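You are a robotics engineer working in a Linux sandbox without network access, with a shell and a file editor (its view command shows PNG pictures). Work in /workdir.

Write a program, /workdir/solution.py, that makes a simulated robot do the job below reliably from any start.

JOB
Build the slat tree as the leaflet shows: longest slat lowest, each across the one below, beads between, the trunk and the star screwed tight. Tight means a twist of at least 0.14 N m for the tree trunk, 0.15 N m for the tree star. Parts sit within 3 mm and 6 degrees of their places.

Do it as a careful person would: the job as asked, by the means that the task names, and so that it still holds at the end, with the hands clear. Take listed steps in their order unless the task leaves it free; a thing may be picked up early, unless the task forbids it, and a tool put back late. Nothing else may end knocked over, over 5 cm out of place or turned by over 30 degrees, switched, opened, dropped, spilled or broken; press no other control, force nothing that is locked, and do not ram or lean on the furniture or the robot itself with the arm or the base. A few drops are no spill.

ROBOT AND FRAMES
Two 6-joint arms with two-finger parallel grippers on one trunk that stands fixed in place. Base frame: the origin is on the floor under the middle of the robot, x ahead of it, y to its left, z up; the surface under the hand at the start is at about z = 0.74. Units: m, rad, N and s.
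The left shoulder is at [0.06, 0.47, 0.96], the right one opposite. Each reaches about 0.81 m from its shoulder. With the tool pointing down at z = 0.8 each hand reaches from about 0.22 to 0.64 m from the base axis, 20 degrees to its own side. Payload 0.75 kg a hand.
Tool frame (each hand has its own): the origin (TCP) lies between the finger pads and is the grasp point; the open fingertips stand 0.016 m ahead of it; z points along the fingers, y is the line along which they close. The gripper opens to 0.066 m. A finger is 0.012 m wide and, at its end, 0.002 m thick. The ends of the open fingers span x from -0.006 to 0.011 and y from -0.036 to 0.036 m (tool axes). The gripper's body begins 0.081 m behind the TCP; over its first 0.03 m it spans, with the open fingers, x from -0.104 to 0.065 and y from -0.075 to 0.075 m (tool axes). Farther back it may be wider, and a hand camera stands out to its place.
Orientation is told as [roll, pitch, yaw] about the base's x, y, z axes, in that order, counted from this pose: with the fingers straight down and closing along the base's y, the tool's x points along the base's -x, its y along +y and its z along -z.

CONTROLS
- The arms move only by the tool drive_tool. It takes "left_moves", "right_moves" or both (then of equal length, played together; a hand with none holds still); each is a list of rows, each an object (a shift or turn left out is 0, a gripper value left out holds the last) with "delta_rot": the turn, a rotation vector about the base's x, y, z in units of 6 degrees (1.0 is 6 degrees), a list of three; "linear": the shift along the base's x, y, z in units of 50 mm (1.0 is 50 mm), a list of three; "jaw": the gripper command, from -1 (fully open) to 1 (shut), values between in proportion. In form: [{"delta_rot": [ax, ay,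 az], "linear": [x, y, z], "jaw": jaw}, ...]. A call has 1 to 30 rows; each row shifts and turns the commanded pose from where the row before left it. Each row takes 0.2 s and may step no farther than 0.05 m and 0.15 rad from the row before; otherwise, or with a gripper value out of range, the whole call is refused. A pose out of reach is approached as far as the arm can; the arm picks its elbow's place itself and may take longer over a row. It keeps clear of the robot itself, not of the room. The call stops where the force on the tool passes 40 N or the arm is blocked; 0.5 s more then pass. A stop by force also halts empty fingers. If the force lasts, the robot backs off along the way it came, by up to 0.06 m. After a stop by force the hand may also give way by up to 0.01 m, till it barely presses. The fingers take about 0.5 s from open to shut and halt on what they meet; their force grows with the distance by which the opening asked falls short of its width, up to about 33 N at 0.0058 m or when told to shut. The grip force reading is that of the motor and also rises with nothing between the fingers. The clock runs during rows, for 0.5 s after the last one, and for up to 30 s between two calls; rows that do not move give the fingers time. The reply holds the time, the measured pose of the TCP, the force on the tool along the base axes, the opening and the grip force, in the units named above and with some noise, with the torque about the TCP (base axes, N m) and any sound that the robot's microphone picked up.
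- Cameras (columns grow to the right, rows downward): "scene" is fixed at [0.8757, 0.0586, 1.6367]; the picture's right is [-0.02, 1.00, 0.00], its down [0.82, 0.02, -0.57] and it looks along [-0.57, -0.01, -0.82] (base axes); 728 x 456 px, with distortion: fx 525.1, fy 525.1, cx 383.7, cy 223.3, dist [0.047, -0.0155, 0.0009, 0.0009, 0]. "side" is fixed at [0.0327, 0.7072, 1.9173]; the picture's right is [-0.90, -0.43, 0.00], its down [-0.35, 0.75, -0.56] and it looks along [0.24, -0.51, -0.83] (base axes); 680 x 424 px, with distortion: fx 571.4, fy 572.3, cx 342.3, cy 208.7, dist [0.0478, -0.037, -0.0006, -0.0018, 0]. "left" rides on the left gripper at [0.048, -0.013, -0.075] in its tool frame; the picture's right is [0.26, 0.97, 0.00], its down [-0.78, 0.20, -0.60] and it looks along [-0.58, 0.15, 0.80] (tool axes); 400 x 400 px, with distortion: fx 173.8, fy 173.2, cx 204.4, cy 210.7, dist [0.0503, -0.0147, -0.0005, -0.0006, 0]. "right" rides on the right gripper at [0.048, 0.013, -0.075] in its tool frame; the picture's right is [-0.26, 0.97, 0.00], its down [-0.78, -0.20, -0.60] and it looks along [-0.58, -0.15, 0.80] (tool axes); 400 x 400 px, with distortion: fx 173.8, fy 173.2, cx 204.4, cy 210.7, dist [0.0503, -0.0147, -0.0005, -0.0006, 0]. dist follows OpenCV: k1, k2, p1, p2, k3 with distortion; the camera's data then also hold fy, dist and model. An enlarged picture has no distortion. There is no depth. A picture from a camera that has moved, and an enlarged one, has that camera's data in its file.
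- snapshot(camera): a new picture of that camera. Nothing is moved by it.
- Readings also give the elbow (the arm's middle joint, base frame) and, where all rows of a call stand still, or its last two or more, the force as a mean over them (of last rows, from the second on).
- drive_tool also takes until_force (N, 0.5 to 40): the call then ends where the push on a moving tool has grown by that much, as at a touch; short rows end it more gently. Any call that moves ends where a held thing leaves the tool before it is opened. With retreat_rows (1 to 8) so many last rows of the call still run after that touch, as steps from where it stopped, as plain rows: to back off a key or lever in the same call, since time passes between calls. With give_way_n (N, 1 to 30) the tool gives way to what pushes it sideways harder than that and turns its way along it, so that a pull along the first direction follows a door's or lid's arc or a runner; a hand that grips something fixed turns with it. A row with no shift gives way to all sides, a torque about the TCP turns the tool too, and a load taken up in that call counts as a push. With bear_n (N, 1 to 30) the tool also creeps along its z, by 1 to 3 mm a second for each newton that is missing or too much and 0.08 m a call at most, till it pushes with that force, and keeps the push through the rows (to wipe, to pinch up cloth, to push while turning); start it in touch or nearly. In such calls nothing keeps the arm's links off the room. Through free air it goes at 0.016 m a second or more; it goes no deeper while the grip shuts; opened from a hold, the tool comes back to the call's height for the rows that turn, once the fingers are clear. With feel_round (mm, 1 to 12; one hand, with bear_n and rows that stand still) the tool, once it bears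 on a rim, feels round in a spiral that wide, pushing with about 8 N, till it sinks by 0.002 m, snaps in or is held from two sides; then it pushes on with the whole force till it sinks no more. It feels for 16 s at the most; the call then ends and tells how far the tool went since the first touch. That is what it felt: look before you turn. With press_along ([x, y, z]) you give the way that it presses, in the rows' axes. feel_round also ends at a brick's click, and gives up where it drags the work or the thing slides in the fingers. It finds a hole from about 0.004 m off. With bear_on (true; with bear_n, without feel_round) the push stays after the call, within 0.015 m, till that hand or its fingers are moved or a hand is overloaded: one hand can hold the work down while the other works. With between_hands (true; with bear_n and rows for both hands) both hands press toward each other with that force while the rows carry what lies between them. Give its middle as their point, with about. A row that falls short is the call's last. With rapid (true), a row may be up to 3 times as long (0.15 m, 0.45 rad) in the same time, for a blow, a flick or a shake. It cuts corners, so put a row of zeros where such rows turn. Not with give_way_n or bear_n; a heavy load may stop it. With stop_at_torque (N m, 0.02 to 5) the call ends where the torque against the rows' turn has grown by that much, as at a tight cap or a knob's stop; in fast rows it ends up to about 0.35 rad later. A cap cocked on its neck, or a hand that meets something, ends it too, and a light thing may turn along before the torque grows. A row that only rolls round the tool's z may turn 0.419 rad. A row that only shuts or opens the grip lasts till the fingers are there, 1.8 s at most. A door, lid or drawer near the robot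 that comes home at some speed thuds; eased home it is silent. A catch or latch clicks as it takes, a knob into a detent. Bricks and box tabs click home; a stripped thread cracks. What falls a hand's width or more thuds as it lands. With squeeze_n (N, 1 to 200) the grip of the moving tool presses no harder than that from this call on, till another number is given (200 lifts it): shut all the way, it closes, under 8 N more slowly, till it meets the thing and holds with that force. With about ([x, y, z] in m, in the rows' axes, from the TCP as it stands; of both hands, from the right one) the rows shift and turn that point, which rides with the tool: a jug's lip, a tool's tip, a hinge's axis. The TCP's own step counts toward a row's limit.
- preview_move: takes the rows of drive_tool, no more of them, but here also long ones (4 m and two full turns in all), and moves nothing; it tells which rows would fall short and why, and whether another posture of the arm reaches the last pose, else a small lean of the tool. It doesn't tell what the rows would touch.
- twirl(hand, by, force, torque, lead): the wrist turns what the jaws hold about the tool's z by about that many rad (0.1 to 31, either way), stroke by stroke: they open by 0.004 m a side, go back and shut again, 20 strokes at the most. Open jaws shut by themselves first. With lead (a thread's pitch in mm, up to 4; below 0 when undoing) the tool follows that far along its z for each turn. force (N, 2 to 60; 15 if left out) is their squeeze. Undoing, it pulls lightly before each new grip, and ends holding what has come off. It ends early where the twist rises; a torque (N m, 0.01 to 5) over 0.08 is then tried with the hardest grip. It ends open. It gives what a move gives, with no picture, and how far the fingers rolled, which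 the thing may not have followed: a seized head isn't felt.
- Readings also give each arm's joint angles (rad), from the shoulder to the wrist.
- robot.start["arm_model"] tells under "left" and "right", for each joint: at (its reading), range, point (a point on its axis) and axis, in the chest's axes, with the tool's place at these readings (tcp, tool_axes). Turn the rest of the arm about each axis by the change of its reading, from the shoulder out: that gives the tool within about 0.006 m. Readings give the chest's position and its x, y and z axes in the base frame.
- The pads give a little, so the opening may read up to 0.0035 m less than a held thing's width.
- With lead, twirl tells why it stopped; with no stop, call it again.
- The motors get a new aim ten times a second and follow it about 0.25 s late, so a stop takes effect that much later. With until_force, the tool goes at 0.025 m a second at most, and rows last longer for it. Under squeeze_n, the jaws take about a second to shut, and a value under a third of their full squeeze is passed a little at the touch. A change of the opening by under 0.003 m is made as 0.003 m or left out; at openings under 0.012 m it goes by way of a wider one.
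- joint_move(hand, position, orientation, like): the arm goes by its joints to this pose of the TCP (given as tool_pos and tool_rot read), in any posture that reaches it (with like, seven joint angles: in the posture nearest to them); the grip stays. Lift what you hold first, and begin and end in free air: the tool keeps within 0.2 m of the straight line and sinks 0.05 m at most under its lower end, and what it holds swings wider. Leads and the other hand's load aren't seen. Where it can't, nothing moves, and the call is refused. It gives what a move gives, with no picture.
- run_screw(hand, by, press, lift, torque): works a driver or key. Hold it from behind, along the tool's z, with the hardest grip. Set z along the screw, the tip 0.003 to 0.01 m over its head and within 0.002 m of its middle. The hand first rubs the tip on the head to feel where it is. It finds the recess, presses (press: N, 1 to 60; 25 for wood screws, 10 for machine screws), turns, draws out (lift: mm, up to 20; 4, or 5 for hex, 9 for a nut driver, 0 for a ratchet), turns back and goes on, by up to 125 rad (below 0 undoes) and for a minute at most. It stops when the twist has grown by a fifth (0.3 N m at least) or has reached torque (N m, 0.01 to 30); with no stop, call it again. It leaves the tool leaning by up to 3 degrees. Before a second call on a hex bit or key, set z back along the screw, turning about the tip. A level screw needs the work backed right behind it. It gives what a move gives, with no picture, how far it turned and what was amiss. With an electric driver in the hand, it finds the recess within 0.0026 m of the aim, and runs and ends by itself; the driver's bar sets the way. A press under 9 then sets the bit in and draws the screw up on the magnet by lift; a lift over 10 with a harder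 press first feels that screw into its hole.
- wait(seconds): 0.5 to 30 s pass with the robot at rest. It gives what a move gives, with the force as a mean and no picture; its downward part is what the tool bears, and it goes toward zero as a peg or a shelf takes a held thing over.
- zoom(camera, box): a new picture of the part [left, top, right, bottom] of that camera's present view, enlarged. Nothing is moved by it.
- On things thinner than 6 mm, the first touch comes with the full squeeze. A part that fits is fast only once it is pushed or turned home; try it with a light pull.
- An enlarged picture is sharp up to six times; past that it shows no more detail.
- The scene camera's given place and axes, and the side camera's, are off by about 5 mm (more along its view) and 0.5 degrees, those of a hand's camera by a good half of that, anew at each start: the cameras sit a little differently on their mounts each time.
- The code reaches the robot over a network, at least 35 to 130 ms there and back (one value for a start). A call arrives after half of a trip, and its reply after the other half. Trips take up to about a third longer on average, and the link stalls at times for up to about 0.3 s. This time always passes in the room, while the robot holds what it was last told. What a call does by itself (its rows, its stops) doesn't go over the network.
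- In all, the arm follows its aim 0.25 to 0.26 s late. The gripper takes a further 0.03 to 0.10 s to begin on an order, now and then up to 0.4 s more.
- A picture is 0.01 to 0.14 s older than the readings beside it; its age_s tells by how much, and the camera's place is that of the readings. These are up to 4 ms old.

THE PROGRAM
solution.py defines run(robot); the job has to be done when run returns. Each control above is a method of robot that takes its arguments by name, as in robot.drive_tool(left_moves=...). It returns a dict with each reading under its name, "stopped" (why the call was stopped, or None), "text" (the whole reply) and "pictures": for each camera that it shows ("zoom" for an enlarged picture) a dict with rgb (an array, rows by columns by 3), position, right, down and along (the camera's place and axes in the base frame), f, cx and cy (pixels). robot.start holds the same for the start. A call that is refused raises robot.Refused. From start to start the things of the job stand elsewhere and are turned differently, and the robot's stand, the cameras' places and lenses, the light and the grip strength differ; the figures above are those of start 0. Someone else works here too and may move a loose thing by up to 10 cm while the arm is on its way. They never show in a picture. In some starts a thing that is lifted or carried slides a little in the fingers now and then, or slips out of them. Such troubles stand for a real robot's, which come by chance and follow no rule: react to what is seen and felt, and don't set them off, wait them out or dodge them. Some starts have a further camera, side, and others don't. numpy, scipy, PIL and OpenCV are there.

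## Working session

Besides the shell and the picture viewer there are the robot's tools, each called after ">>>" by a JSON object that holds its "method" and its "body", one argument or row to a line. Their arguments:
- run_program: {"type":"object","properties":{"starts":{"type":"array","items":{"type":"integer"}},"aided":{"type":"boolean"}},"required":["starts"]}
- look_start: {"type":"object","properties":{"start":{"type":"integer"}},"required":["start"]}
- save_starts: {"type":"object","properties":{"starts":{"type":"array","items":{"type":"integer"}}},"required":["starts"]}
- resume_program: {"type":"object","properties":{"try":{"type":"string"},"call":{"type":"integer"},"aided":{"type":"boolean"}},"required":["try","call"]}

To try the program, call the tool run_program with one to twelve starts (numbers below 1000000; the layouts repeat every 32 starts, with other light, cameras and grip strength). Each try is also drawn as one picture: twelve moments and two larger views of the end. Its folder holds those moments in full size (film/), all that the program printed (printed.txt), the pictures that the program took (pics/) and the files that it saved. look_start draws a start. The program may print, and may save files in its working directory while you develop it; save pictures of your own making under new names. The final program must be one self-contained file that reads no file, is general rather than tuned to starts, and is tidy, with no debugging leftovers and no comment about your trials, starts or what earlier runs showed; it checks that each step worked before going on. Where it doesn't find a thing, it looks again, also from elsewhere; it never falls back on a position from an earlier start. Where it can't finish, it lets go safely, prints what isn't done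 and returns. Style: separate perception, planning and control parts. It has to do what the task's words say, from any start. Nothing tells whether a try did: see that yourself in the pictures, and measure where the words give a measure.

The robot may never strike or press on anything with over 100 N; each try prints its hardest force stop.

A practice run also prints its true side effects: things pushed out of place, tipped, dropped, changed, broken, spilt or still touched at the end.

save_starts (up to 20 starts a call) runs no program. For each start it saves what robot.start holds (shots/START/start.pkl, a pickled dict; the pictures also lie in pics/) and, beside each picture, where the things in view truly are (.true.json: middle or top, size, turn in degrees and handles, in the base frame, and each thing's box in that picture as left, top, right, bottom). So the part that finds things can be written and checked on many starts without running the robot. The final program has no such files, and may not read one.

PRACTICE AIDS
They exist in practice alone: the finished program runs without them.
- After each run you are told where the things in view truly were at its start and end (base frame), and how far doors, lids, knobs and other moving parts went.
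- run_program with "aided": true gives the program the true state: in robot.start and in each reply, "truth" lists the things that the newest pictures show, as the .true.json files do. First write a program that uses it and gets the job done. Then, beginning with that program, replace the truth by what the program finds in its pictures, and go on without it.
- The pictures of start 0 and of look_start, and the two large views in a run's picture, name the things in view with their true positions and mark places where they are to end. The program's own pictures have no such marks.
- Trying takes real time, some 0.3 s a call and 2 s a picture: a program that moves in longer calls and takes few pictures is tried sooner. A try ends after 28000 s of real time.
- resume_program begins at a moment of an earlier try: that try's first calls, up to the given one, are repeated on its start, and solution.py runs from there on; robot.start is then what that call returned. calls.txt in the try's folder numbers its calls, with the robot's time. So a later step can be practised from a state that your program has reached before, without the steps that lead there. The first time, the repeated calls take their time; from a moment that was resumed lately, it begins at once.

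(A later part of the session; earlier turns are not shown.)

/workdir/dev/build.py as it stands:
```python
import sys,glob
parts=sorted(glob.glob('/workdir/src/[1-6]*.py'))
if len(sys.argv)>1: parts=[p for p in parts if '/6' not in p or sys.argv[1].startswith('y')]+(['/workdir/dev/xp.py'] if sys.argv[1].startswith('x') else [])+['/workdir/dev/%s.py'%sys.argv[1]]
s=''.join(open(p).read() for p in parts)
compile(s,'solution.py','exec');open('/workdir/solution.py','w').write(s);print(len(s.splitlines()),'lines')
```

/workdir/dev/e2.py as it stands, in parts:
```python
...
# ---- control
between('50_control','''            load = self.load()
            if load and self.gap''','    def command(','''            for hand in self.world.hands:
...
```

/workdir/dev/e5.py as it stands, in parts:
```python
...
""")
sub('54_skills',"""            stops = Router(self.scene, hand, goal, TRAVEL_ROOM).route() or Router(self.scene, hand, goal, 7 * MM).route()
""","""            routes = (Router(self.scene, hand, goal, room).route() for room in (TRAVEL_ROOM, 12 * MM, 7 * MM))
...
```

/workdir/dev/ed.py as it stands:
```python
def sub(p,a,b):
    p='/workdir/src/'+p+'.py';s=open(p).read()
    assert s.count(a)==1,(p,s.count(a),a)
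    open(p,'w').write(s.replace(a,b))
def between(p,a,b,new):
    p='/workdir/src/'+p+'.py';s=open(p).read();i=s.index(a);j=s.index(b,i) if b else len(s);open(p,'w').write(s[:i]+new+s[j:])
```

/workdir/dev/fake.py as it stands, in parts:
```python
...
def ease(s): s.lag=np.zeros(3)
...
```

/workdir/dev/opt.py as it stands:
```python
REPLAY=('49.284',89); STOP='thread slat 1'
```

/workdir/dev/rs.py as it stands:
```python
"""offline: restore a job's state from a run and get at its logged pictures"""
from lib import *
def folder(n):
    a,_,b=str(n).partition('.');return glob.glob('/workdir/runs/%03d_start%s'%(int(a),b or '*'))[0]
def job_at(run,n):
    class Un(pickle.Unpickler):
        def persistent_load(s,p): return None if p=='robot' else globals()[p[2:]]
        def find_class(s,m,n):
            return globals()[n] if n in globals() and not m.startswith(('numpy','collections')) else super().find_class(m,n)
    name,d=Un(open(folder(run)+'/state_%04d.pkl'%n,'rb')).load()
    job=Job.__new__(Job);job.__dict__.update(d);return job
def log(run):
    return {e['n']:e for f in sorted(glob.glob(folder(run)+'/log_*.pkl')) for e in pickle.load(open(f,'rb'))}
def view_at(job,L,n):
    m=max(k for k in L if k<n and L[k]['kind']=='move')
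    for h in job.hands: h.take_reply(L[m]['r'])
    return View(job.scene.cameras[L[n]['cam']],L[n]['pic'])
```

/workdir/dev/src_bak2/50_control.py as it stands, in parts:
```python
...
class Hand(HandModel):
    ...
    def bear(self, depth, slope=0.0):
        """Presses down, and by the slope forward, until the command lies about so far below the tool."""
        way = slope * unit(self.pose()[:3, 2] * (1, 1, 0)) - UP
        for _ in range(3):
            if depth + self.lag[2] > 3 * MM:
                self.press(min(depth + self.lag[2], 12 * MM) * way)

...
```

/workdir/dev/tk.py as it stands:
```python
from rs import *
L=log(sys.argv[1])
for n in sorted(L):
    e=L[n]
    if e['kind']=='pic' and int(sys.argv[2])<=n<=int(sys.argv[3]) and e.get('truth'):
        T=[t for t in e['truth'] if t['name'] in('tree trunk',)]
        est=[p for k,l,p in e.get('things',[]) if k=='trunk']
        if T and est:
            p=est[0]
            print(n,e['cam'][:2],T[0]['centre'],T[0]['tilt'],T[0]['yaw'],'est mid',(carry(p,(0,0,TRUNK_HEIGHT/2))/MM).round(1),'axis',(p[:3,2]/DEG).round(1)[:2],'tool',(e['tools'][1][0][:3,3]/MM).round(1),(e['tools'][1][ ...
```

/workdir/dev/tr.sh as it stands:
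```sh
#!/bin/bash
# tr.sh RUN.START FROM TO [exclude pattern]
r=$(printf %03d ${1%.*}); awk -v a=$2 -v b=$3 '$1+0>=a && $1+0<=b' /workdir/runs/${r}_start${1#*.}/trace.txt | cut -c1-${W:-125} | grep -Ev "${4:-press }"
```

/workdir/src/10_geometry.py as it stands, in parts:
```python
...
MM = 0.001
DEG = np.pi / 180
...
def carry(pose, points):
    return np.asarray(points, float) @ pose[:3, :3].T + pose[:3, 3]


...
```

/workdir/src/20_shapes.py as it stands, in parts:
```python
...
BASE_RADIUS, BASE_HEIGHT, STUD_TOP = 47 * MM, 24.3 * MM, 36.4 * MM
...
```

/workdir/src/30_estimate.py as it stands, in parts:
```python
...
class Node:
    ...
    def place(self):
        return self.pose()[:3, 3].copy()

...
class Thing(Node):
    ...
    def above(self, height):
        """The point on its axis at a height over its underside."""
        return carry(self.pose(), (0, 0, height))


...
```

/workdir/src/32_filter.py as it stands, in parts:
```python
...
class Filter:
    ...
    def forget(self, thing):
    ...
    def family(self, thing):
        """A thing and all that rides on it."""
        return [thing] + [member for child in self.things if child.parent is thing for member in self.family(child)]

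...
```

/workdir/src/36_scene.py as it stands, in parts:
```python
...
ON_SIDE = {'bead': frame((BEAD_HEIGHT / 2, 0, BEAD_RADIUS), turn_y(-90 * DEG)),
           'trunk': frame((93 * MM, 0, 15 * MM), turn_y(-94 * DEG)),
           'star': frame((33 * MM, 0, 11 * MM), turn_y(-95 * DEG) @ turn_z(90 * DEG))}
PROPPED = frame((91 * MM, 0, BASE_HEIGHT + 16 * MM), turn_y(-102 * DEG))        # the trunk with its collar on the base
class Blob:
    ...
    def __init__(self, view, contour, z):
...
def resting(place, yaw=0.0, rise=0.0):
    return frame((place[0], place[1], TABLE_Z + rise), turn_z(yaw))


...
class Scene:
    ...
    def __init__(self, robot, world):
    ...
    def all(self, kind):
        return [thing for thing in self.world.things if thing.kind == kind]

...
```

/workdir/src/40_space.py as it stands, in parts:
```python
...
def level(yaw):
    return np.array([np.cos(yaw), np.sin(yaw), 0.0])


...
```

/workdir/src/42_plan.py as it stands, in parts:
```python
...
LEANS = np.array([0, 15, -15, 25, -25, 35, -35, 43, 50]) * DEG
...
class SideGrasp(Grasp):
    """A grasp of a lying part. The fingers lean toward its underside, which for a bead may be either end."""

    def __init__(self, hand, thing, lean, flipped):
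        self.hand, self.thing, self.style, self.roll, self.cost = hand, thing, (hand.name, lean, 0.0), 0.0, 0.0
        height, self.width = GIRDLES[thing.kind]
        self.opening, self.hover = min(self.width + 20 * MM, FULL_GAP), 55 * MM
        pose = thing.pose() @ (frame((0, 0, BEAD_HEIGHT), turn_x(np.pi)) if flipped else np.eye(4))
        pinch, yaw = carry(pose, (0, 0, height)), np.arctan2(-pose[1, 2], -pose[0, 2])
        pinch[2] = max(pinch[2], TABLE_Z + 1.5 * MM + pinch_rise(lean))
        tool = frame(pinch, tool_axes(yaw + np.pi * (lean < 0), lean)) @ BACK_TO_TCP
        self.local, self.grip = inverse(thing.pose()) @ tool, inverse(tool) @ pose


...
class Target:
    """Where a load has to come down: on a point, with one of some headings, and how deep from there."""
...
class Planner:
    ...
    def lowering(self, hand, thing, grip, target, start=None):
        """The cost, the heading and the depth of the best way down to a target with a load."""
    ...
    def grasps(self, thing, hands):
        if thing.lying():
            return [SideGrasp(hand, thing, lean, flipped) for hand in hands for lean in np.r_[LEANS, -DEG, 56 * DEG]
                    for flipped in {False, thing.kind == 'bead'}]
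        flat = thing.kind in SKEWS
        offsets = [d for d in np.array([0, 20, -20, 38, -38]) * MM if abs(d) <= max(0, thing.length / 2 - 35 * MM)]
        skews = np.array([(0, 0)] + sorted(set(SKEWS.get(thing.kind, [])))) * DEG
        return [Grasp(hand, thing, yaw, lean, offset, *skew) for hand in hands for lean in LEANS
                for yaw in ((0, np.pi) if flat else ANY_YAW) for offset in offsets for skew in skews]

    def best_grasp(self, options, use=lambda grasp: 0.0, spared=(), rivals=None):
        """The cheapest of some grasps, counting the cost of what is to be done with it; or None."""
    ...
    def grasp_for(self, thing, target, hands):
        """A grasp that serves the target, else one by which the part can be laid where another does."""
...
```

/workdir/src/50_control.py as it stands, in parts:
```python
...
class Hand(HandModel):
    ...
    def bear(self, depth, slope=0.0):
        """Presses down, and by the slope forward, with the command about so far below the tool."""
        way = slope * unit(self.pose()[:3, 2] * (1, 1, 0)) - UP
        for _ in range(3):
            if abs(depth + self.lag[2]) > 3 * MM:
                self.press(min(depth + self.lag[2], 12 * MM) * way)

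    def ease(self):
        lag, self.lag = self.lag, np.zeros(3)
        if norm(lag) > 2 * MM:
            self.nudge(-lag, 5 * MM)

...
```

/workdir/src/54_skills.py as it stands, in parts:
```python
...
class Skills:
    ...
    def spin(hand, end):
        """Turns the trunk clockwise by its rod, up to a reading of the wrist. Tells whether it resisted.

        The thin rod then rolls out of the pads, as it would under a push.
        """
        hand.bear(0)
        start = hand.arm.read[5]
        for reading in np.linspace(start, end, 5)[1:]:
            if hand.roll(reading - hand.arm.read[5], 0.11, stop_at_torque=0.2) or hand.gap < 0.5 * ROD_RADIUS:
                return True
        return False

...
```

```bash
cd /workdir/dev; cat > e.py <<'E'
from ed import *
sub('50_control',"""        \"\"\"Presses down, and by the slope forward, with the command about so far below the tool.\"\"\"""","""        \"\"\"Presses down, and by the slope forward, till the command is about so far below the tool.\"\"\"""")
sub('50_control',"            if abs(depth + self.lag[2]) > 3 * MM:","            if depth + self.lag[2] > 3 * MM:")
sub('50_control',"""    def ease(self):
        lag, self.lag = self.lag, np.zeros(3)
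""","""    def ease(self, share=1.0):
        \"\"\"Takes a push back. Some of it is the joints' friction, so taking all of it may lift the tool.\"\"\"
        lag, self.lag = share * self.lag, np.zeros(3)
""")
sub('54_skills',"        hand.bear(0)\n","        hand.ease(0.8)\n")
E
python e.py; python build.py y1; cd ..; rm -rf runs/050_*/pics; grep -h -B6 -A1 'spin (' runs/049_start276/trace.txt | head -60 | cut -c1-120
```

```text
2942 lines
 170   256   . ri 0.3mm 0.1deg ba9 sl8 sl8 sl9 be9 be9 be7 be9 be9 tr9 0.2s
 174   263   holds (True, 0.0047)
 175   266   roll 1.25 False 0.04 q6 -1.22
 176   269   roll 1.26 False 0.05 q6 0.04
 177   272   roll 1.26 False 0.06 q6 1.30
 178   276   roll 1.25 False 0.07 q6 2.56
 178   276   spin (False, 0.07, 'gap 4.7', 'z 29.5')
 179   276   . lez 0.1mm 0.0deg ba9 be9 tr9 0.1s
--
 183   281    . ri 0.2mm 0.1deg ba8 sl8 sl7 sl9 be9 be9 BE5 be9 be9 tr9 0.4s
 185   284    holds (True, 0.0047)
 186   287   roll 1.27 False 0.09 q6 -1.27
 187   290   roll 1.28 False 0.06 q6 0.00
 188   293   roll 1.28 False 0.06 q6 1.28
 189   297   roll 1.27 False 0.02 q6 2.55
 189   297   spin (False, 0.02, 'gap 4.7', 'z 29.1')
 190   297   . lez 0.1mm 0.0deg ba7 be9 tr9 0.1s
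--
 194   302    . ri 0.4mm 0.1deg ba8 sl8 sl8 sl9 be9 be9 BE5 be9 be9 tr9 0.4s
 195   303    holds (True, 0.0047)
 196   307   roll 1.27 False 0.04 q6 -1.28
 197   310   roll 1.29 False 0.05 q6 0.01
 198   313   roll 1.27 False 0.05 q6 1.28
 199   316   roll 1.27 False 0.01 q6 2.55
 199   316   spin (False, 0.01, 'gap 4.9', 'z 28.1')
 200   316   . lez 0.1mm 0.0deg ba8 be9 tr9 0.2s
--
 204   321    . ri 0.3mm 0.0deg ba9 sl8 sl8 sl9 be9 be9 BE5 be9 be9 tr9 0.5s
 205   323    holds (True, 0.0047)
 206   326   roll 1.27 False 0.05 q6 -1.28
 207   330   roll 1.28 False 0.04 q6 -0.00
 208   333   roll 1.28 False 0.04 q6 1.28
 209   336   roll 1.27 False 0.02 q6 2.55
 209   336   spin (False, 0.02, 'gap 4.9', 'z 27.3')
 210   336   . lez 0.2mm 0.0deg ba8 be9 tr9 0.1s
--
 214   341    . ri 0.4mm 0.1deg ba8 sl8 sl8 sl9 be9 be9 BE5 be9 be9 tr9 0.4s
 215   343    holds (True, 0.0047)
 216   346   roll 1.27 False 0.05 q6 -1.28
 217   349   roll 1.29 False 0.01 q6 0.00
 218   352   roll 1.27 False 0.04 q6 1.28
 219   356   roll 1.27 False 0.02 q6 2.56
 219   356   spin (False, 0.02, 'gap 4.9', 'z 26.2')
 220   356   . lez 0.1mm 0.0deg ba9 be9 tr9 0.1s
--
 224   360    . ri 0.2mm 0.0deg ba9 sl7 sl7 sl9 be9 be9 BE5 be9 be9 tr9 0.5s
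 226   364    holds (True, 0.0047)
 227   367   roll 1.27 False 0.03 q6 -1.29
 228   370   roll 1.29 False 0.03 q6 0.00
 229   373   roll 1.27 False 0.01 q6 1.28
 230   376   roll 1.27 False -0.02 q6 2.56
 230   376   spin (False, -0.02, 'gap 4.9', 'z 25.4')
 231   376   . lez 0.0mm 0.0deg ba9 be9 tr9 0.1s
```

>>> {"method": "resume_program", "body": {
  "try": "049_start284",
  "call": 89,
  "aided": true
}}

```text
start 284: the program ran to its end; ended at 380 s after 121 calls; force stops 0; side effects: none; picture: runs/051_start284/film.png
truly, at the start (base frame, m): cast stone base middle [0.399, -0.025, 0.758], turned -31.0 degrees; tree slat middle [0.412, 0.169, 0.745], turned -86.0 degrees; barrel bead middle [0.435, -0.173, 0.747], turned 180.0 degrees; tree slat middle [0.582, 0.07, 0.745], turned -90.0 degrees; barrel bead middle [0.305, -0.187, 0.747], turned 179.0 degrees; tree slat middle [0.282, 0.046, 0.745], turned -95.0 degrees; barrel bead middle [0.347, -0.23, 0.747], turned 148.0 degrees; tree slat middle [0.528, 0.121, 0.745], turned -101.0 degrees; barrel bead middle [0.425, -0.308, 0.747], turned -168.0 degrees; tree slat middle [0.36, 0.167, 0.745], turned -85.0 degrees; barrel bead middle [0.287, -0.334, 0.747], turned -19.0 degrees; tree slat middle [0.475, 0.143, 0.745], turned -96.0 degrees; tree trunk middle [0.495, -0.207, 0.838], turned 178.0 degrees; tree star middle [0.491, -0.287, 0.781], turned -92.0 degrees; trunk holder middle [0.493, -0.247, 0.748], turned -92.0 degrees; ring quarter middle [0.326, -0.485, 0.749], turned -92.0 degrees
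truly, at the end (base frame, m): cast stone base middle [0.354, -0.05, 0.758], turned -17.0 degrees; tree slat middle [0.412, 0.169, 0.745], turned -86.0 degrees; barrel bead middle [0.435, -0.173, 0.747], turned 180.0 degrees; tree slat middle [0.582, 0.07, 0.745], turned -90.0 degrees; barrel bead middle [0.305, -0.187, 0.747], turned 179.0 degrees; tree slat middle [0.282, 0.046, 0.745], turned -95.0 degrees; barrel bead middle [0.347, -0.23, 0.747], turned 148.0 degrees; tree slat middle [0.528, 0.121, 0.745], turned -101.0 degrees; barrel bead middle [0.425, -0.308, 0.747], turned -168.0 degrees; tree slat middle [0.36, 0.167, 0.745], turned -85.0 degrees; barrel bead middle [0.287, -0.334, 0.747], turned -19.0 degrees; tree slat middle [0.475, 0.143, 0.745], turned -96.0 degrees; tree trunk middle [0.354, -0.05, 0.858], turned -85.0 degrees; tree star middle [0.49, -0.287, 0.781], turned -92.0 degrees; trunk holder middle [0.493, -0.247, 0.748], turned -93.0 degrees; leaflet middle [0.753, -0.07, 0.873], turned -99.0 degrees
halted
calls 210 sim 380 real 238 cpu 28
```

```bash
cd /workdir; rm -rf runs/051_*/pics; W=130 dev/tr.sh 51.284 105 135 zzzz | grep -v 'again\| \. '; echo; W=130 dev/tr.sh 49.276 60 175 zzzz | grep -v 'again\| \. '; echo "RESUME=('49.284',128); STOP='thread slat 1'" > dev/opt.py; python dev/build.py y1
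```

```text
 110   183    line_up (True, '[ 0.1  0.3 -4.4]')
 111   185    press right [ 0.1  0.3 -3. ] lag [-1.  -0.8 -3.1] z 781.1
 112   186    press right [-1.6 -1.9 -0.5] lag [-2.1 -0.7  1.4] z 776.0
 113   188    press right [-0.1  1.5 -1.2] lag [-1.6  0.3  0.3] z 775.9
 114   189    press right [ 0.1  0.6 -2.5] lag [-2.1 -0.1 -2. ] z 775.7
 115   190    press right [-1.  -1.6 -0.6] lag [-2.5 -0.6  1.2] z 771.9
 117   190    enter (True, '[ 0.  -0.5 -4.8]')
 118   192    press right [-0. -0. -3.] lag [-3.2 -0.7  0.3] z 769.7
 119   194    press right [-0. -0. -3.] lag [-3.3 -0.8 -2.7] z 769.7
 120   195    press right [-0. -0. -3.] lag [-3.3 -0.9 -5.7] z 769.7
 121   197    press right [-0. -0. -3.] lag [-3.2 -0.9 -8.6] z 769.6
 123   202   roll 1.24 False 0.01 q6 -1.23
 124   205   roll 1.25 False 0.0 q6 0.02
 125   208   roll 1.24 False 0.04 q6 1.26
 126   212   roll 1.24 False 0.01 q6 2.50
 126   212   spin (False, 0.01, 'gap 5.0', 'z 29.4')
 126   212  screw_trunk
 127   212   regrip G(right trunk lean0 off0 c0.00) base 5.1
 130   217    roll -5.10 False -0.04 q6 -2.59
 133   222    holds (True, 0.0047)
 134   225   roll 1.29 False 0.07 q6 -1.32
 135   228   roll 1.30 False 0.02 q6 -0.02

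  65   116    holds (True, 0.02)
  68   118    = ('gap 20.0', 'in hand', '[ 0.4  0.1 -0.3]', '[ 0.  -0.2  0. ]')
  68   118   put_aside right
  68   118    set_down right
  76   132     press right [-0.  -0.  -3.7] lag [-0.2 -0.5 -1.7] z 738.7
  80   139   pick G(right base lean15 off0 c0.13)
  90   152    holds (True, 0.007)
  94   156    = ('gap 7.0', 'in hand', '[-2.3 -0.  -0.3]', '[-0.1 -1.6 -0. ]')
  94   156   set_down right
 103   170    press right [-0.  -0.  -4.9] lag [-0.6 -0.5 -4.2] z 741.2
 107   174  set_trunk
 107   174   pick G(right trunk lean15 off0 c0.13)
 117   190    holds (True, 0.0049)
 122   192    = ('gap 4.9', 'in hand', '[-0.4 -0.1 -0.4]', '[ 0.  -0.3 -0. ]')
 122   192   hold_down left base -1.42 0.977
 126   200      REFIT base 3.1mm 0.1deg
 130   208    press left [ -0.5   3.6 -12. ] lag [ -4.3   5.4 -10.9] z 781.2
 131   211    press left [ -0.5   3.6 -12. ] lag [ -7.6  10.7 -22.5] z 780.8
 133   211      REFIT base 6.8mm 0.2deg
 138   211   thread right base 0.0025
 150   228    line_up (True, '[-0.6 -0.1 -3.2]')
 151   229    press right [-0.6 -0.1 -2.7] lag [-0.3  0.2 -0.8] z 777.9
 152   231    press right [-0.3  0.2 -3. ] lag [ 0.6  0.1 -0.6] z 774.8
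 153   232    press right [ 1.1  0.2 -1.8] lag [ 1.3  0.7 -0.6] z 772.9
 154   233    press right [ 0.   0.  -3.5] lag [-0.1  1.3 -1. ] z 769.8
 156   233      REFIT base 0.3mm 1.1deg
 156   233      REFIT trunk 1.7mm 0.7deg
 156   233    enter (True, '[-0.4 -0.5 -6.7]')
 157   236    press right [-0. -0. -3.] lag [-0.4  0.9 -4. ] z 769.8
 158   237    press right [-0. -0. -3.] lag [-0.7  0.6 -6.8] z 769.6
 159   238    press right [-0. -0. -3.] lag [-1.1 -0.1 -9.2] z 769.1
 162   243  screw_trunk
 174   263   holds (True, 0.0047)
 175   266   roll 1.25 False 0.04 q6 -1.22
2942 lines
```

>>> {"method": "resume_program", "body": {
  "try": "049_start284",
  "call": 128,
  "aided": true
}}

```text
start 284: the program ran to its end; ended at 246 s after 81 calls; force stops 0; side effects: none; picture: runs/052_start284/film.png
truly, at the start (base frame, m): cast stone base middle [0.399, -0.025, 0.758], turned -31.0 degrees; tree slat middle [0.412, 0.169, 0.745], turned -86.0 degrees; barrel bead middle [0.435, -0.173, 0.747], turned 180.0 degrees; tree slat middle [0.582, 0.07, 0.745], turned -90.0 degrees; barrel bead middle [0.305, -0.187, 0.747], turned 179.0 degrees; tree slat middle [0.282, 0.046, 0.745], turned -95.0 degrees; barrel bead middle [0.347, -0.23, 0.747], turned 148.0 degrees; tree slat middle [0.528, 0.121, 0.745], turned -101.0 degrees; barrel bead middle [0.425, -0.308, 0.747], turned -168.0 degrees; tree slat middle [0.36, 0.167, 0.745], turned -85.0 degrees; barrel bead middle [0.287, -0.334, 0.747], turned -19.0 degrees; tree slat middle [0.475, 0.143, 0.745], turned -96.0 degrees; tree trunk middle [0.495, -0.207, 0.838], turned 178.0 degrees; tree star middle [0.491, -0.287, 0.781], turned -92.0 degrees; trunk holder middle [0.493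, -0.247, 0.748], turned -92.0 degrees; ring quarter middle [0.326, -0.485, 0.749], turned -92.0 degrees
truly, at the end (base frame, m): cast stone base middle [0.353, -0.049, 0.758], turned -16.0 degrees; tree slat middle [0.412, 0.169, 0.745], turned -86.0 degrees; barrel bead middle [0.435, -0.173, 0.747], turned 180.0 degrees; tree slat middle [0.582, 0.07, 0.745], turned -90.0 degrees; barrel bead middle [0.305, -0.187, 0.747], turned 179.0 degrees; tree slat middle [0.282, 0.046, 0.745], turned -95.0 degrees; barrel bead middle [0.347, -0.23, 0.747], turned 148.0 degrees; tree slat middle [0.528, 0.121, 0.745], turned -101.0 degrees; barrel bead middle [0.425, -0.308, 0.747], turned -168.0 degrees; tree slat middle [0.36, 0.167, 0.745], turned -85.0 degrees; barrel bead middle [0.287, -0.334, 0.747], turned -19.0 degrees; tree slat middle [0.475, 0.143, 0.745], turned -96.0 degrees; tree trunk middle [0.461, -0.026, 0.763], turned -113.0 degrees; tree star middle [0.49, -0.287, 0.781], turned -92.0 degrees; ring quarter middle [0.326, -0.485, 0.749], turned -92.0 degrees; trunk holder middle [0.493, -0.247, 0.748], turned -93.0 degrees
To put the trunk on the base: the trunk was out of reach
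To put the trunk on the base: the trunk was out of reach
To put the trunk on the base: the trunk was out of reach
To put the trunk on the base: the trunk was out of reach
To put the trunk on the base: the trunk was out of reach
To put the trunk on the base: the trunk was out of reach
To put the trunk on the base: the trunk was out of reach
Not done: put the trunk on the base; screw the trunk tight; thread slat 1; thread bead 1; thread slat 2; set slat 2 across; thread bead 2; thread slat 3; set slat 3 across; thread bead 3; thread slat 4; set slat 4 across; thread bead 4; thread slat 5; set slat 5 across; thread bead 5; thread slat 6; set slat 6 across; check the slats; put the star on; screw the star tight; check the tree
calls 209 sim 209 real 80 cpu 26
```

```bash
cd /workdir; rm -rf runs/052_*/pics; : > dev/opt.py; cd dev; cat > t.py <<'E'
from rs import *
import time
job=job_at('52.284',149) if os.path.exists(folder('52.284')+'/state_0149.pkl') else None
T=job.scene.all('trunk')[0];P=job.planner
target=Target(lambda: job.base.above(STUD_TOP),spared=job.world.family(job.base),screwed=True)
print('lowering by lean',[(round(l/DEG),round(P.lowering(job.right,T,SideGrasp(job.right,T,l,False).grip,target)[0],2)) for l in np.r_[LEANS,-DEG,56*DEG]])
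for h in job.hands: print(h.name,'pick by lean',[(round(l/DEG),bool(P.best_grasp([SideGrasp(h,T,l,False)]))) for l in np.r_[LEANS,-DEG,56*DEG]])
b=job.base.place()
for th in list(job.world.things):
    if th.kind in('slat','bead'): job.world.forget(th)
out=''
for yaw in np.arange(0,360,30)*DEG:
    T.local=resting(b+108*MM*level(yaw),yaw+np.pi)@PROPPED
    g=P.grasp_for(T,target,[job.right]);out+=' %d:%s'%(yaw/DEG+.5,g and '%s%d'%(g.hand.name[0],round(g.style[1]/DEG)))
print('propped',out)
for x,y in((.45,-.15),(.33,-.22),(.5,.05),(.35,.15)):
    out=''
    for yaw in np.arange(0,360,30)*DEG:
        T.local=resting((x,y),yaw+np.pi)@ON_SIDE['trunk']
        g=P.grasp_for(T,target,[job.right]);out+=' %d:%s'%(yaw/DEG+.5,g and '%s%d'%(g.hand.name[0],round(g.style[1]/DEG)))
    print(x,y,out)
E
sed -i '1a import os' t.py; ls ../runs/052_start284/ | head -20 | tr '\n' ' '; time python t.py
```

```text
calls.txt film film.png log_00.pkl printed.txt solution.py start.pkl state_0128.pkl state_0149.pkl state_0159.pkl state_0169.pkl state_0179.pkl state_0189.pkl state_0199.pkl state_0209.pkl trace.txt lowering by lean [(0, np.float64(0.54)), (15, np.float64(0.43)), (-15, np.float64(0.54)), (25, np.float64(0.37)), (-25, np.float64(0.47)), (35, np.float64(0.34)), (-35, np.float64(0.43)), (43, np.float64(0.33)), (50, np.float64(0.3)), (-1, np.float64(0.71)), (56, np.float64(0.28))]
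left pick by lean [(0, False), (15, False), (-15, False), (25, False), (-25, False), (35, False), (-35, False), (43, False), (50, False), (-1, False), (56, False)]
right pick by lean [(0, False), (15, False), (-15, False), (25, False), (-25, False), (35, False), (-35, False), (43, False), (50, False), (-1, False), (56, False)]
propped  0:r0 30:None 60:l-1 90:l15 120:r0 150:r-1 180:r-1 210:r-1 240:r0 270:r0 300:r0 330:r15
0.45 -0.15  0:r0 30:r-15 60:r-15 90:r-15 120:r15 150:r0 180:r15 210:r0 240:r-15 270:r0 300:r0 330:r0
0.33 -0.22  0:r-15 30:r-35 60:r-35 90:r-25 120:r-35 150:r0 180:r0 210:r0 240:r0 270:r0 300:r0 330:r0
0.5 0.05  0:None 30:None 60:l25 90:l25 120:l15 150:l15 180:l15 210:r35 240:r35 270:r50 300:None 330:None
0.35 0.15  0:l-1 30:l-1 60:l-1 90:l-1 120:l-1 150:l-1 180:l-1 210:r43 240:r35 270:r35 300:l-15 330:l-15
real	1m12.450s
user	1m12.122s
sys	0m0.154s
```

```bash
cd /workdir; cat runs/049_start282/printed.txt; W=140 dev/tr.sh 49.282 28 175 zzzz | grep -v 'again\| \. ' | head -70; grep -h 'stopped\|!!' runs/04[5-9]_*/trace.txt | grep -v torque | cut -c1-160
```

```text
To put the trunk on the base: the base is not where it was
To set the base within reach: the left hand was stopped: stopped in row 5 (left hand): the force on the tool passed its limit at 40 N (the readings are from after the stop); the commanded pose is now the measured one
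To screw the trunk tight: the fingertips are not on the base
To screw the trunk tight: the fingertips are not on the base
The tree is built.
calls 1101 sim 1739 real 2495 cpu 173
  28    57   = holder(3,4) base(3,4) slat165(3,3) slat65(3,4) slat115(3,3) slat190(3,3) slat90(3,3) slat140(3,3) bead(3,4) bead(3,4) bead(3,
  28    57  place_base
  29    60   pick G(left base lean15 off0 c0.13)
  39    75    holds (True, 0.0069)
  42    77    = ('gap 6.9', 'in hand', '[-1.6  0.2  0.2]', '[-0.  -0.5 -0. ]')
  42    77   set_down left
  50    88    press left [-0. -0. -5.] lag [-0.8  1.7 -3.7] z 740.7
  54    92  set_trunk
  55    96   pick G(right trunk lean43 off0 c0.38)
  65   111    holds (True, 0.0043)
  69   113    = ('gap 4.6', 'in hand', '[-1.8  0.5  0.6]', '[-0.2 -0.6  0.2]')
  69   113   hold_down left base -1.54 0.977
  77   128    press left [ -0.1   3.6 -12. ] lag [ 0.   1.7 -2.3] z 772.4
  78   130    press left [ -0.1   3.6 -12. ] lag [ 0.3  2.3 -1.3] z 759.4
  79   133    press left [ -0.1   3.6 -12. ] lag [-0.4  4.4 -9.6] z 755.7
  81   133    SETBACK the base is not where it was
  81   133  recover 0
  83   138   put_aside right
  93   151    = holder(2,4) slat165(3,3) slat65(3,4) slat115(3,3) slat190(3,3) slat90(3,3) slat140(3,3) bead(3,4) bead(3,4) bead(3,3) bead(3
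  93   151  place_base
  94   162   pick G(left base lean25 off0 c0.22)
 104   177    holds (True, 0.0069)
 106   180    !! stopped in row 5 (left hand): the force on the tool passed its limit at 40 N (the readings are from after the stop); the co
 106   180    SETBACK the left hand was stopped: stopped in row 5 (left hand): the force on the tool passed its limit at 40 N (the readings 
 106   180  recover 1
 106   180   put_aside left
 107   184   put_aside right
 117   199    = holder(3,4) slat165(3,3) slat65(3,4) slat115(3,3) slat190(3,3) slat90(3,3) slat140(3,3) bead(3,4) bead(3,4) bead(3,3) bead(3
 117   199  place_base
 117   199   set_down left
 126   215    press left [-0.  -0.  -4.4] lag [-0.6  1.1 -4.5] z 741.5
 130   219  set_trunk
 130   219   hold_down left base -1.47 0.977
 138   233    press left [ -0.4   3.6 -12. ] lag [ -3.5   4.1 -10.9] z 780.8
 139   235    press left [ -0.4   3.6 -12. ] lag [ -5.2   9.7 -22.8] z 780.7
 145   235   thread right base 0.0025
 156   252    line_up (True, '[ 0.2  0.2 -0.9]')
 157   253    press right [ 0.2  0.2 -3.1] lag [0.6 1.  0.2] z 774.1
 158   254    press right [ 0.3  0.9 -2.1] lag [ 0.8  1.7 -1.7] z 773.9
 159   256    press right [ 0.   0.  -3.5] lag [ 0.2  1.3 -4.1] z 772.8
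 160   257    press right [-0.  -0.  -3.5] lag [-0.1  0.8 -4.3] z 769.5
 162   257    enter (True, '[-0.2  1.  -6.4]')
 163   259    press right [-0. -0. -3.] lag [-0.7  1.7 -7.2] z 770.0
 164   261    press right [-0. -0. -3.] lag [ -1.    1.5 -10.2] z 770.0
 167   266  screw_trunk
 434   679    !! stopped in row 3 (left hand): the force on the tool passed its limit at 40 N (the readings are from after the stop); the commanded pose is now 
 434   679    SETBACK the left hand was stopped: stopped in row 3 (left hand): the force on the tool passed its limit at 40 N (the readings are from after the s
 481   785    !! stopped in row 8 (left hand): the held thing left the tool; the commanded pose is now the measured one []
 153   237    !! stopped in row 3 (left hand): the force on the tool passed its limit at 40 N (the readings are from after the stop); the commanded pose is now 
 153   237    SETBACK the left hand was stopped: stopped in row 3 (left hand): the force on the tool passed its limit at 40 N (the readings are from after the s
 106   180    !! stopped in row 5 (left hand): the force on the tool passed its limit at 40 N (the readings are from after the stop); the commanded pose is now 
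 106   180    SETBACK the left hand was stopped: stopped in row 5 (left hand): the force on the tool passed its limit at 40 N (the readings are from after the s
```

```bash
cd /workdir/dev; grep -l '40 N' ../runs/04[5-9]_*/trace.txt; cat > t.py <<'E'
from rs import *
for run,a,b in(('49.282',100,110),('48.275',148,156)):
    L=log(run)
    for n in range(a,b):
        e=L[n]
        if e['kind']=='move':
            r=e['r'];rows=e['args'].get('left_moves',[])
            print(n,e['tag'],len(rows),(np.sum([q.get('linear',[0,0,0]) for q in rows],0)*50).round(1),r['left_tool_pos'],r['left_tool_rot'],r['left_contact_force'],r['left_finger_gap'],r['left_joint angles'])
            if r['stopped']: print('   ',[list((np.array(q.get('linear',[0,0,0]))*50).round(1)) for q in rows])
        else: print(n,'pic',e['cam'],[(t['centre'],t.get('tilt')) for t in e['truth'] or [] if 'base' in t['name']])
E
python t.py | sed 's/np.float64//g'; W=140 ./tr.sh 49.282 69 82 zzzz;  W=140 ./tr.sh 49.282 167 330 zzzz | grep -v 'again\| \. \| roll\|regrip\|holds\|spin'
```

```text
../runs/046_start258/trace.txt
../runs/048_start275/trace.txt
../runs/049_start282/trace.txt
100 pic left [([0.396, -0.102, 0.758], 0)]
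101 pick 4 [ 1.1 -1.8 -4. ] [0.3976, -0.0909, 0.7931] [-0.058, -0.408, -0.983] [-8.7, 13.3, 1.3] 0.03 [1.016, 1.03, 0.0, 0.836, 0.058, 0.867, -0.009]
102 pick 4 [ 0.5 -0.8 -4.9] [0.3976, -0.0909, 0.7884] [-0.058, -0.405, -0.983] [-7.8, 13.5, 2.1] 0.03 [1.016, 1.042, 0.0, 0.827, 0.058, 0.867, -0.009]
103 pick 4 [ 0.6 -0.9 -4.1] [0.3985, -0.0912, 0.7844] [-0.056, -0.405, -0.984] [-6.7, 9.7, 2.7] 0.03 [1.016, 1.052, 0.0, 0.819, 0.058, 0.866, -0.009]
104 pick 1 [0 0 0] [0.3986, -0.0917, 0.7841] [-0.057, -0.4, -0.988] [-9.1, 14.6, 1.5] 0.0069 [1.014, 1.061, 0.0, 0.803, 0.061, 0.88, -0.016]
105 pick 7 [ 0.8 -1.7 60.8] [0.3938, -0.0821, 0.7872] [-0.06, -0.337, -0.99] [12.5, -18.0, -17.4] 0.0069 [1.011, 1.052, 0.0, 0.792, 0.063, 0.96, -0.017]
106 pick 7 [ 1.3 -9.6 42.2] [0.3939, -0.0872, 0.7968] [-0.049, -0.349, -0.995] [3.8, -7.4, -2.5] 0.0069 [1.019, 1.052, 0.0, 0.764, 0.049, 0.976, -0.005]
    [[(-0.9), (-2.2), (8.0)], [(0.3), (-2.2), (8.9)], [(0.6), (-1.7), (8.4)], [(0.6), (-1.7), (8.4)], [(0.6), (-1.7), (8.4)], [(0.0), (0.0), (0.0)], [(0.0), (0.0), (0.0)]]
107 put_aside 14 [ 92.3 127.5  30. ] [0.4821, 0.0413, 0.8116] [-0.085, -0.455, -1.528] [12.8, -11.2, -9.1] 0.0069 [0.663, 0.906, 0.0, 1.033, 0.475, 1.016, -1.1]
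108 put_aside 0 0.0 [0.4823, 0.0413, 0.8138] [-0.084, -0.457, -1.529] [6.3, -5.1, -6.7] 0.0069 [0.663, 0.901, 0.0, 1.035, 0.475, 1.016, -1.1]
109 put_aside 0 0.0 [0.4823, 0.0411, 0.8154] [-0.082, -0.459, -1.529] [5.4, -4.5, -6.9] 0.0069 [0.663, 0.899, 0.0, 1.035, 0.475, 1.018, -1.1]
148 pick 7 [-1.1 -0.2 60.2] [0.3603, -0.1068, 0.8068] [-0.082, -0.38, -0.958] [5.2, -10.9, -13.3] 0.0071 [1.08, 1.007, 0.0, 0.827, 0.045, 0.922, 0.084]
149 pic left [([0.362, -0.109, 0.772], 2)]
150 pic left [([0.362, -0.109, 0.773], 2)]
151 pic scene [([0.362, -0.109, 0.773], 2)]
152 pic side [([0.362, -0.109, 0.773], 2)]
153 set_down 12 [-23.6  71.   10.7] [0.3572, -0.1012, 0.796] [-0.078, -0.361, -0.96] [-8.1, 13.3, -2.4] 0.0071 [1.08, 1.007, 0.0, 0.86, 0.045, 0.908, 0.084]
    [[(-1.5), (3.6), (-5.4)], [(-0.9), (3.7), (1.5)], [(-1.6), (6.1), (2.2)], [(-2.4), (8.4), (2.6)], [(-3.2), (10.2), (2.7)], [(-3.7), (11.1), (2.5)], [(-3.8), (10.8), (2.0)], [(-3.3), (9.0), (1.4)], [(-2.3), (6.0), (0.9)], [(-0.8), (2.1), (0.3)], [(0.0), (0.0), (0.0)], [(0.0), (0.0), (0.0)]]
154 put_aside 10 [133.3 120.1  36.1] [0.4884, 0.0184, 0.8159] [-0.085, -0.417, -0.944] [13.0, -11.9, -7.6] 0.0071 [0.761, 0.866, 0.0, 1.084, 0.218, 0.808, -0.321]
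155 look_again 4 [-2.6 -1.5 10.6] [0.4857, 0.0172, 0.8248] [-0.077, -0.414, -0.953] [8.2, -6.7, -8.8] 0.0071 [0.768, 0.848, 0.0, 1.086, 0.206, 0.826, -0.312]
  69   113    . ri 0.5mm 0.2deg HO5 sl9 sl9 sl9 st8 tr8 0.4s
  69   113    = ('gap 4.6', 'in hand', '[-1.8  0.5  0.6]', '[-0.2 -0.6  0.2]')
  69   113   hold_down left base -1.54 0.977
  72   120    . le 1.2mm 0.6deg ho9 ba9 be9 be9 be9 be9 st9 tr9 0.2s
  73   120    . lez 1.5mm 0.4deg ba7 be9 0.1s
  77   128    press left [ -0.1   3.6 -12. ] lag [ 0.   1.7 -2.3] z 772.4
  78   130    press left [ -0.1   3.6 -12. ] lag [ 0.3  2.3 -1.3] z 759.4
  79   133    press left [ -0.1   3.6 -12. ] lag [-0.4  4.4 -9.6] z 755.7
  80   133    . le 0.7mm 0.1deg ho9 BA4 be9 be9 st9 0.3s
  80   133      again le BA4(-9)
  81   133    . lez 0.0mm 0.0deg BA0 0.1s
  81   133      again le BA0(-63)
  81   133    . le 0.2mm 0.0deg ho9 BA4 be9 be9 st9 0.2s
  81   133    SETBACK the base is not where it was
  81   133  recover 0
 167   266  screw_trunk
 209   348   SETBACK the fingertips are not on the base
 209   348  recover 1
 214   368    locate_tree
 216   368       REFIT trunk 3.0mm 0.5deg
 216   368       REFIT base 0.9mm 2.5deg
 216   368    inspect_top
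 225   368    = holder(3,4) slat165(3,3) slat65(3,4) slat115(3,3) slat190(3,3) slat90(3,3) slat140(3,3) bead(3,4) bead(3,4) bead(3,3) bead(3
 225   368  screw_trunk
 225   368   hold_down left base -1.55 0.977
 234   392    press left [ -0.1   3.6 -12. ] lag [ -1.8   5.4 -10.8] z 780.6
 235   394    press left [ -0.1   3.6 -12. ] lag [ -5.5   9.5 -22.5] z 780.3
 263   446   SETBACK the fingertips are not on the base
 263   446  recover 2
 270   470    locate_tree
 272   470       REFIT trunk 9.6mm 0.5deg
 272   470       REFIT base 5.3mm 0.3deg
 272   470    inspect_top
 281   470    = holder(3,4) slat165(3,3) slat65(3,4) slat115(3,3) slat190(3,3) slat90(3,3) slat140(3,3) bead(3,4) bead(3,4) bead(3,3) bead(3
 281   470  screw_trunk
 281   470   hold_down left base -1.56 0.977
 290   495    press left [ -0.    3.6 -12. ] lag [ -4.   5. -11.] z 780.8
 291   497    press left [ -0.    3.6 -12. ] lag [ -7.7  11.2 -22.6] z 780.5
 310   531   wrench right base 2.03 0.977 0.628
 323   558    = 0.36333333333333334
 323   558   wrench right base 2.03 0.977 0.628
```

```bash
cd /workdir/dev; cat > e.py <<'E'
from ed import *
sub('42_plan',"""    def __init__(self, hand, thing, lean, flipped):
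        self.hand, self.thing, self.style, self.roll, self.cost = hand, thing, (hand.name, lean, 0.0), 0.0, 0.0
""","""    def __init__(self, hand, thing, lean, flipped, offset):
        self.hand, self.thing, self.style, self.roll, self.cost = hand, thing, (hand.name, lean, offset), 0.0, 20 * abs(offset)
""")
sub('42_plan',"carry(pose, (0, 0, height)), np.arctan2","carry(pose, (0, 0, height + offset)), np.arctan2")
sub('42_plan',"""            return [SideGrasp(hand, thing, lean, flipped) for hand in hands for lean in np.r_[LEANS, -DEG, 56 * DEG]
                    for flipped in {False, thing.kind == 'bead'}]
""","""            return [SideGrasp(hand, thing, lean, flipped, offset * MM) for hand in hands for lean in np.r_[LEANS, -DEG, 56 * DEG]
                    for flipped in {False, thing.kind == 'bead'} for offset in ((0, -35, 35) if thing.kind == 'trunk' else [0])]
""")
E
python e.py; echo "RESUME=('49.284',128); STOP='thread slat 1'" > opt.py; python build.py y1
```

```text
2942 lines
```

>>> {"method": "resume_program", "body": {
  "try": "049_start284",
  "call": 128,
  "aided": true
}}

```text
start 284: the program ran to its end; ended at 559 s after 215 calls; force stops 0; side effects: none; picture: runs/053_start284/film.png
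truly, at the start (base frame, m): cast stone base middle [0.399, -0.025, 0.758], turned -31.0 degrees; tree slat middle [0.412, 0.169, 0.745], turned -86.0 degrees; barrel bead middle [0.435, -0.173, 0.747], turned 180.0 degrees; tree slat middle [0.582, 0.07, 0.745], turned -90.0 degrees; barrel bead middle [0.305, -0.187, 0.747], turned 179.0 degrees; tree slat middle [0.282, 0.046, 0.745], turned -95.0 degrees; barrel bead middle [0.347, -0.23, 0.747], turned 148.0 degrees; tree slat middle [0.528, 0.121, 0.745], turned -101.0 degrees; barrel bead middle [0.425, -0.308, 0.747], turned -168.0 degrees; tree slat middle [0.36, 0.167, 0.745], turned -85.0 degrees; barrel bead middle [0.287, -0.334, 0.747], turned -19.0 degrees; tree slat middle [0.475, 0.143, 0.745], turned -96.0 degrees; tree trunk middle [0.495, -0.207, 0.838], turned 178.0 degrees; tree star middle [0.491, -0.287, 0.781], turned -92.0 degrees; trunk holder middle [0.493, -0.247, 0.748], turned -92.0 degrees; ring quarter middle [0.326, -0.485, 0.749], turned -92.0 degrees
truly, at the end (base frame, m): cast stone base middle [0.355, -0.049, 0.758], turned -16.0 degrees; tree slat middle [0.412, 0.169, 0.745], turned -86.0 degrees; barrel bead middle [0.435, -0.173, 0.747], turned 180.0 degrees; tree slat middle [0.582, 0.07, 0.745], turned -90.0 degrees; barrel bead middle [0.305, -0.187, 0.747], turned 179.0 degrees; tree slat middle [0.282, 0.046, 0.745], turned -95.0 degrees; barrel bead middle [0.347, -0.23, 0.747], turned 148.0 degrees; tree slat middle [0.528, 0.121, 0.745], turned -101.0 degrees; barrel bead middle [0.425, -0.308, 0.747], turned -168.0 degrees; tree slat middle [0.36, 0.167, 0.745], turned -85.0 degrees; barrel bead middle [0.287, -0.334, 0.747], turned -19.0 degrees; tree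 slat middle [0.475, 0.143, 0.745], turned -96.0 degrees; tree trunk middle [0.355, -0.049, 0.858], turned 92.0 degrees; tree star middle [0.49, -0.287, 0.781], turned -92.0 degrees; trunk holder middle [0.493, -0.247, 0.748], turned -93.0 degrees; leaflet middle [0.753, -0.07, 0.873], turned -99.0 degrees
To put the trunk on the base: the trunk slipped out of the right hand
halted
calls 343 sim 559 real 314 cpu 34
```

```bash
cd /workdir; rm -rf runs/053_*/pics; : > dev/opt.py; W=130 dev/tr.sh 53.284 149 270 zzzz | grep -v 'again\| \. \| roll\|regrip'; cd dev; python tk.py 53.284 150 215 | cut -c1-150
```

```text
 149   209    = holder(3,4) base(3,4) slat165(3,4) slat115(3,4) slat65(3,3) slat190(3,4) slat90(3,4) slat140(3,4) bead(3,3) bead(3
 149   209  set_trunk
 150   224   pick G(right trunk lean-1 off-35 c0.70)
 161   241    holds (True, 0.005)
 165   243    = ('gap 5.0', 'in hand', '[ 0.5 -0.4  0.3]', '[-0.  -0.3 -0. ]')
 165   243   hold_down left base -1.55 0.977
 166   248    !! stopped in row 9 (right hand): the held thing left the tool; the commanded pose is now the measured one ['heard: 
 166   248    SETBACK the trunk slipped out of the right hand
 166   248  recover 1
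 168   254    inspect_top
 178   254    = holder(3,4) base(3,4) slat165(3,4) slat115(3,4) slat65(3,3) slat190(3,4) slat90(3,4) slat140(3,4) bead(3,3) bead(3
 178   254  set_trunk
 187   281   pick G(right trunk lean-1 off0 c0.00)
 197   296    holds (True, 0.005)
 200   298    = ('gap 5.0', 'in hand', '[-13.1  -0.3   1.9]', '[ 0.  -0.6  0. ]')
 200   298   hold_down left base -1.55 0.977
 208   314    press left [ -0.1   3.6 -12. ] lag [ -3.8   5.6 -11.6] z 781.7
 209   316    press left [ -0.1   3.6 -12. ] lag [ -7.8  10.9 -23. ] z 781.1
 211   316      REFIT base 4.8mm 0.2deg
 214   316   thread right base 0.0025
 218   327      REFIT trunk 4.3mm 1.8deg
 231   343    line_up (True, '[-0.4  0.1 -3.4]')
 232   345    press right [-0.4  0.1 -2.9] lag [-0.6 -0.2 -0.3] z 777.5
 233   346    press right [-0.4 -0.1 -2.8] lag [-0.4 -0.4 -0.9] z 775.2
 234   348    press right [ 0.2 -0.4 -2.8] lag [-0.6 -1.1  0.3] z 771.1
 235   348    enter (True, '[ 0.3  0.3 -5.5]')
 236   350    press right [-0. -0. -3.] lag [-0.7 -1.1 -2.6] z 771.0
 237   351    press right [-0. -0. -3.] lag [-0.9 -1.2 -5.4] z 771.0
 238   353    press right [-0. -0. -3.] lag [-0.9 -1.4 -8.4] z 770.9
 241   357  screw_trunk
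 253   378   holds (True, 0.005)
 257   391   spin (False, 0.08, 'gap 5.0', 'z 29.8')
 264   399    holds (True, 0.0047)
 268   412   spin (False, 0.07, 'gap 4.7', 'z 29.0')
153 ri [0.461, -0.026, 0.763] 103 -114.0 est mid [457.  -27.5 762.4] axis [54.1 14. ] tool [432.9 -30.7 829.3] [-1.2 -0.1] 0.026
154 ri [0.461, -0.026, 0.763] 103 -114.0 est mid [457.1 -27.3 762.4] axis [54.1 14. ] tool [432.9 -30.8 829.2] [-1.2 -0.1] 0.026
156 ri [0.461, -0.026, 0.763] 103 -114.0 est mid [457.1 -27.4 762.5] axis [54.1 14. ] tool [428.7 -38.2 796.9] [-1.3 -0.8] 0.026
163 le [0.46, -0.024, 0.808] 103 -116.0 est mid [456.9 -25.1 807.5] axis [54.1 13.8] tool [430.9 -31.6 823.3] [-1.4 -1.1] 0.005
164 ri [0.46, -0.024, 0.808] 103 -116.0 est mid [456.9 -25.4 807.4] axis [54.1 13.7] tool [431.  -31.4 823.6] [-1.4 -1.2] 0.005
165 ri [0.46, -0.024, 0.808] 103 -116.0 est mid [456.8 -25.3 807.4] axis [54.1 13.7] tool [431.  -31.4 823.7] [-1.4 -1.2] 0.005
173 sc [0.475, -0.054, 0.749] 94 -59.0 est mid [490.8 -44.2 748.5] axis [46.8 32.8] tool [ 219.5 -272.5 1030.9] [0.2 0. ] 0.0
174 si [0.475, -0.054, 0.749] 94 -59.0 est mid [488.8 -45.1 746.8] axis [46.9 32.7] tool [ 219.6 -272.4 1031. ] [0.2 0. ] 0.0
175 sc [0.475, -0.054, 0.749] 94 -59.0 est mid [488.8 -45.  746.8] axis [46.9 32.7] tool [ 219.6 -272.4 1031. ] [0.2 0. ] 0.0
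176 sc [0.475, -0.054, 0.749] 94 -59.0 est mid [488.8 -45.  746.8] axis [46.9 32.7] tool [ 219.6 -272.4 1030.9] [0.2 0. ] 0.0
177 sc [0.475, -0.054, 0.749] 94 -59.0 est mid [488.8 -45.  746.8] axis [46.9 32.7] tool [ 219.6 -272.4 1030.9] [0.2 0. ] 0.0
185 le [0.475, -0.054, 0.749] 94 -59.0 est mid [455.6 -68.5 748.7] axis [47.1 32.3] tool [ 218.3 -273.8 1030.7] [ 0.1 -0.1] 0.0
190 ri [0.475, -0.054, 0.749] 94 -59.0 est mid [458.5 -65.8 748.9] axis [47.  32.6] tool [463.5 -60.6 811. ] [-0.8 -0. ] 0.026
191 ri [0.475, -0.054, 0.749] 94 -59.0 est mid [458.5 -65.7 749.1] axis [46.9 32.7] tool [463.5 -60.6 811. ] [-0.8 -0. ] 0.026
193 ri [0.475, -0.054, 0.749] 94 -59.0 est mid [459.1 -65.3 748.9] axis [46.9 32.6] tool [464.2 -63.6 775.9] [-0.8 -0.9] 0.026
199 le [0.475, -0.055, 0.787] 94 -60.0 est mid [468.9 -58.6 786.7] axis [47.  32.5] tool [464.2 -61.7 797.3] [-1.3 -1.8] 0.005
200 ri [0.475, -0.055, 0.787] 94 -60.0 est mid [469.2 -58.8 786.4] axis [47.1 32.4] tool [464.2 -61.7 797.2] [-1.3 -1.8] 0.005
203 le [0.476, -0.054, 0.789] 94 -60.0 est mid [469.5 -58.  788.9] axis [47.  32.5] tool [464.4 -61.  799.5] [-1.2 -1.6] 0.005
204 le [0.476, -0.054, 0.789] 94 -60.0 est mid [469.6 -58.1 788.9] axis [47.  32.5] tool [464.6 -61.1 799.6] [-1.2 -1.6] 0.005
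210 le [0.476, -0.053, 0.793] 94 -59.0 est mid [469.9 -56.9 793.3] axis [47.  32.5] tool [464.9 -60.  803.9] [-1.1 -1.4] 0.005
211 le [0.476, -0.053, 0.794] 94 -59.0 est mid [469.9 -56.9 793.3] axis [47.  32.5] tool [464.9 -60.  803.9] [-1.1 -1.4] 0.005
212 le [0.476, -0.053, 0.794] 94 -59.0 est mid [472.7 -54.7 793.1] axis [47.  32.5] tool [464.7 -59.9 803.9] [-1.  -1.4] 0.005
213 si [0.476, -0.053, 0.794] 94 -59.0 est mid [472.7 -54.7 793.1] axis [47.  32.5] tool [464.7 -59.9 803.9] [-1.  -1.4] 0.005
214 ri [0.476, -0.053, 0.794] 94 -59.0 est mid [472.8 -54.8 793. ] axis [47.  32.5] tool [464.7 -59.9 804. ] [-1.  -1.4] 0.005
```

```bash
cd /workdir; : > dev/opt.py; python dev/build.py y1; rm -rf dev/src_bak14; cp -r src dev/src_bak14
```

```text
2942 lines
```

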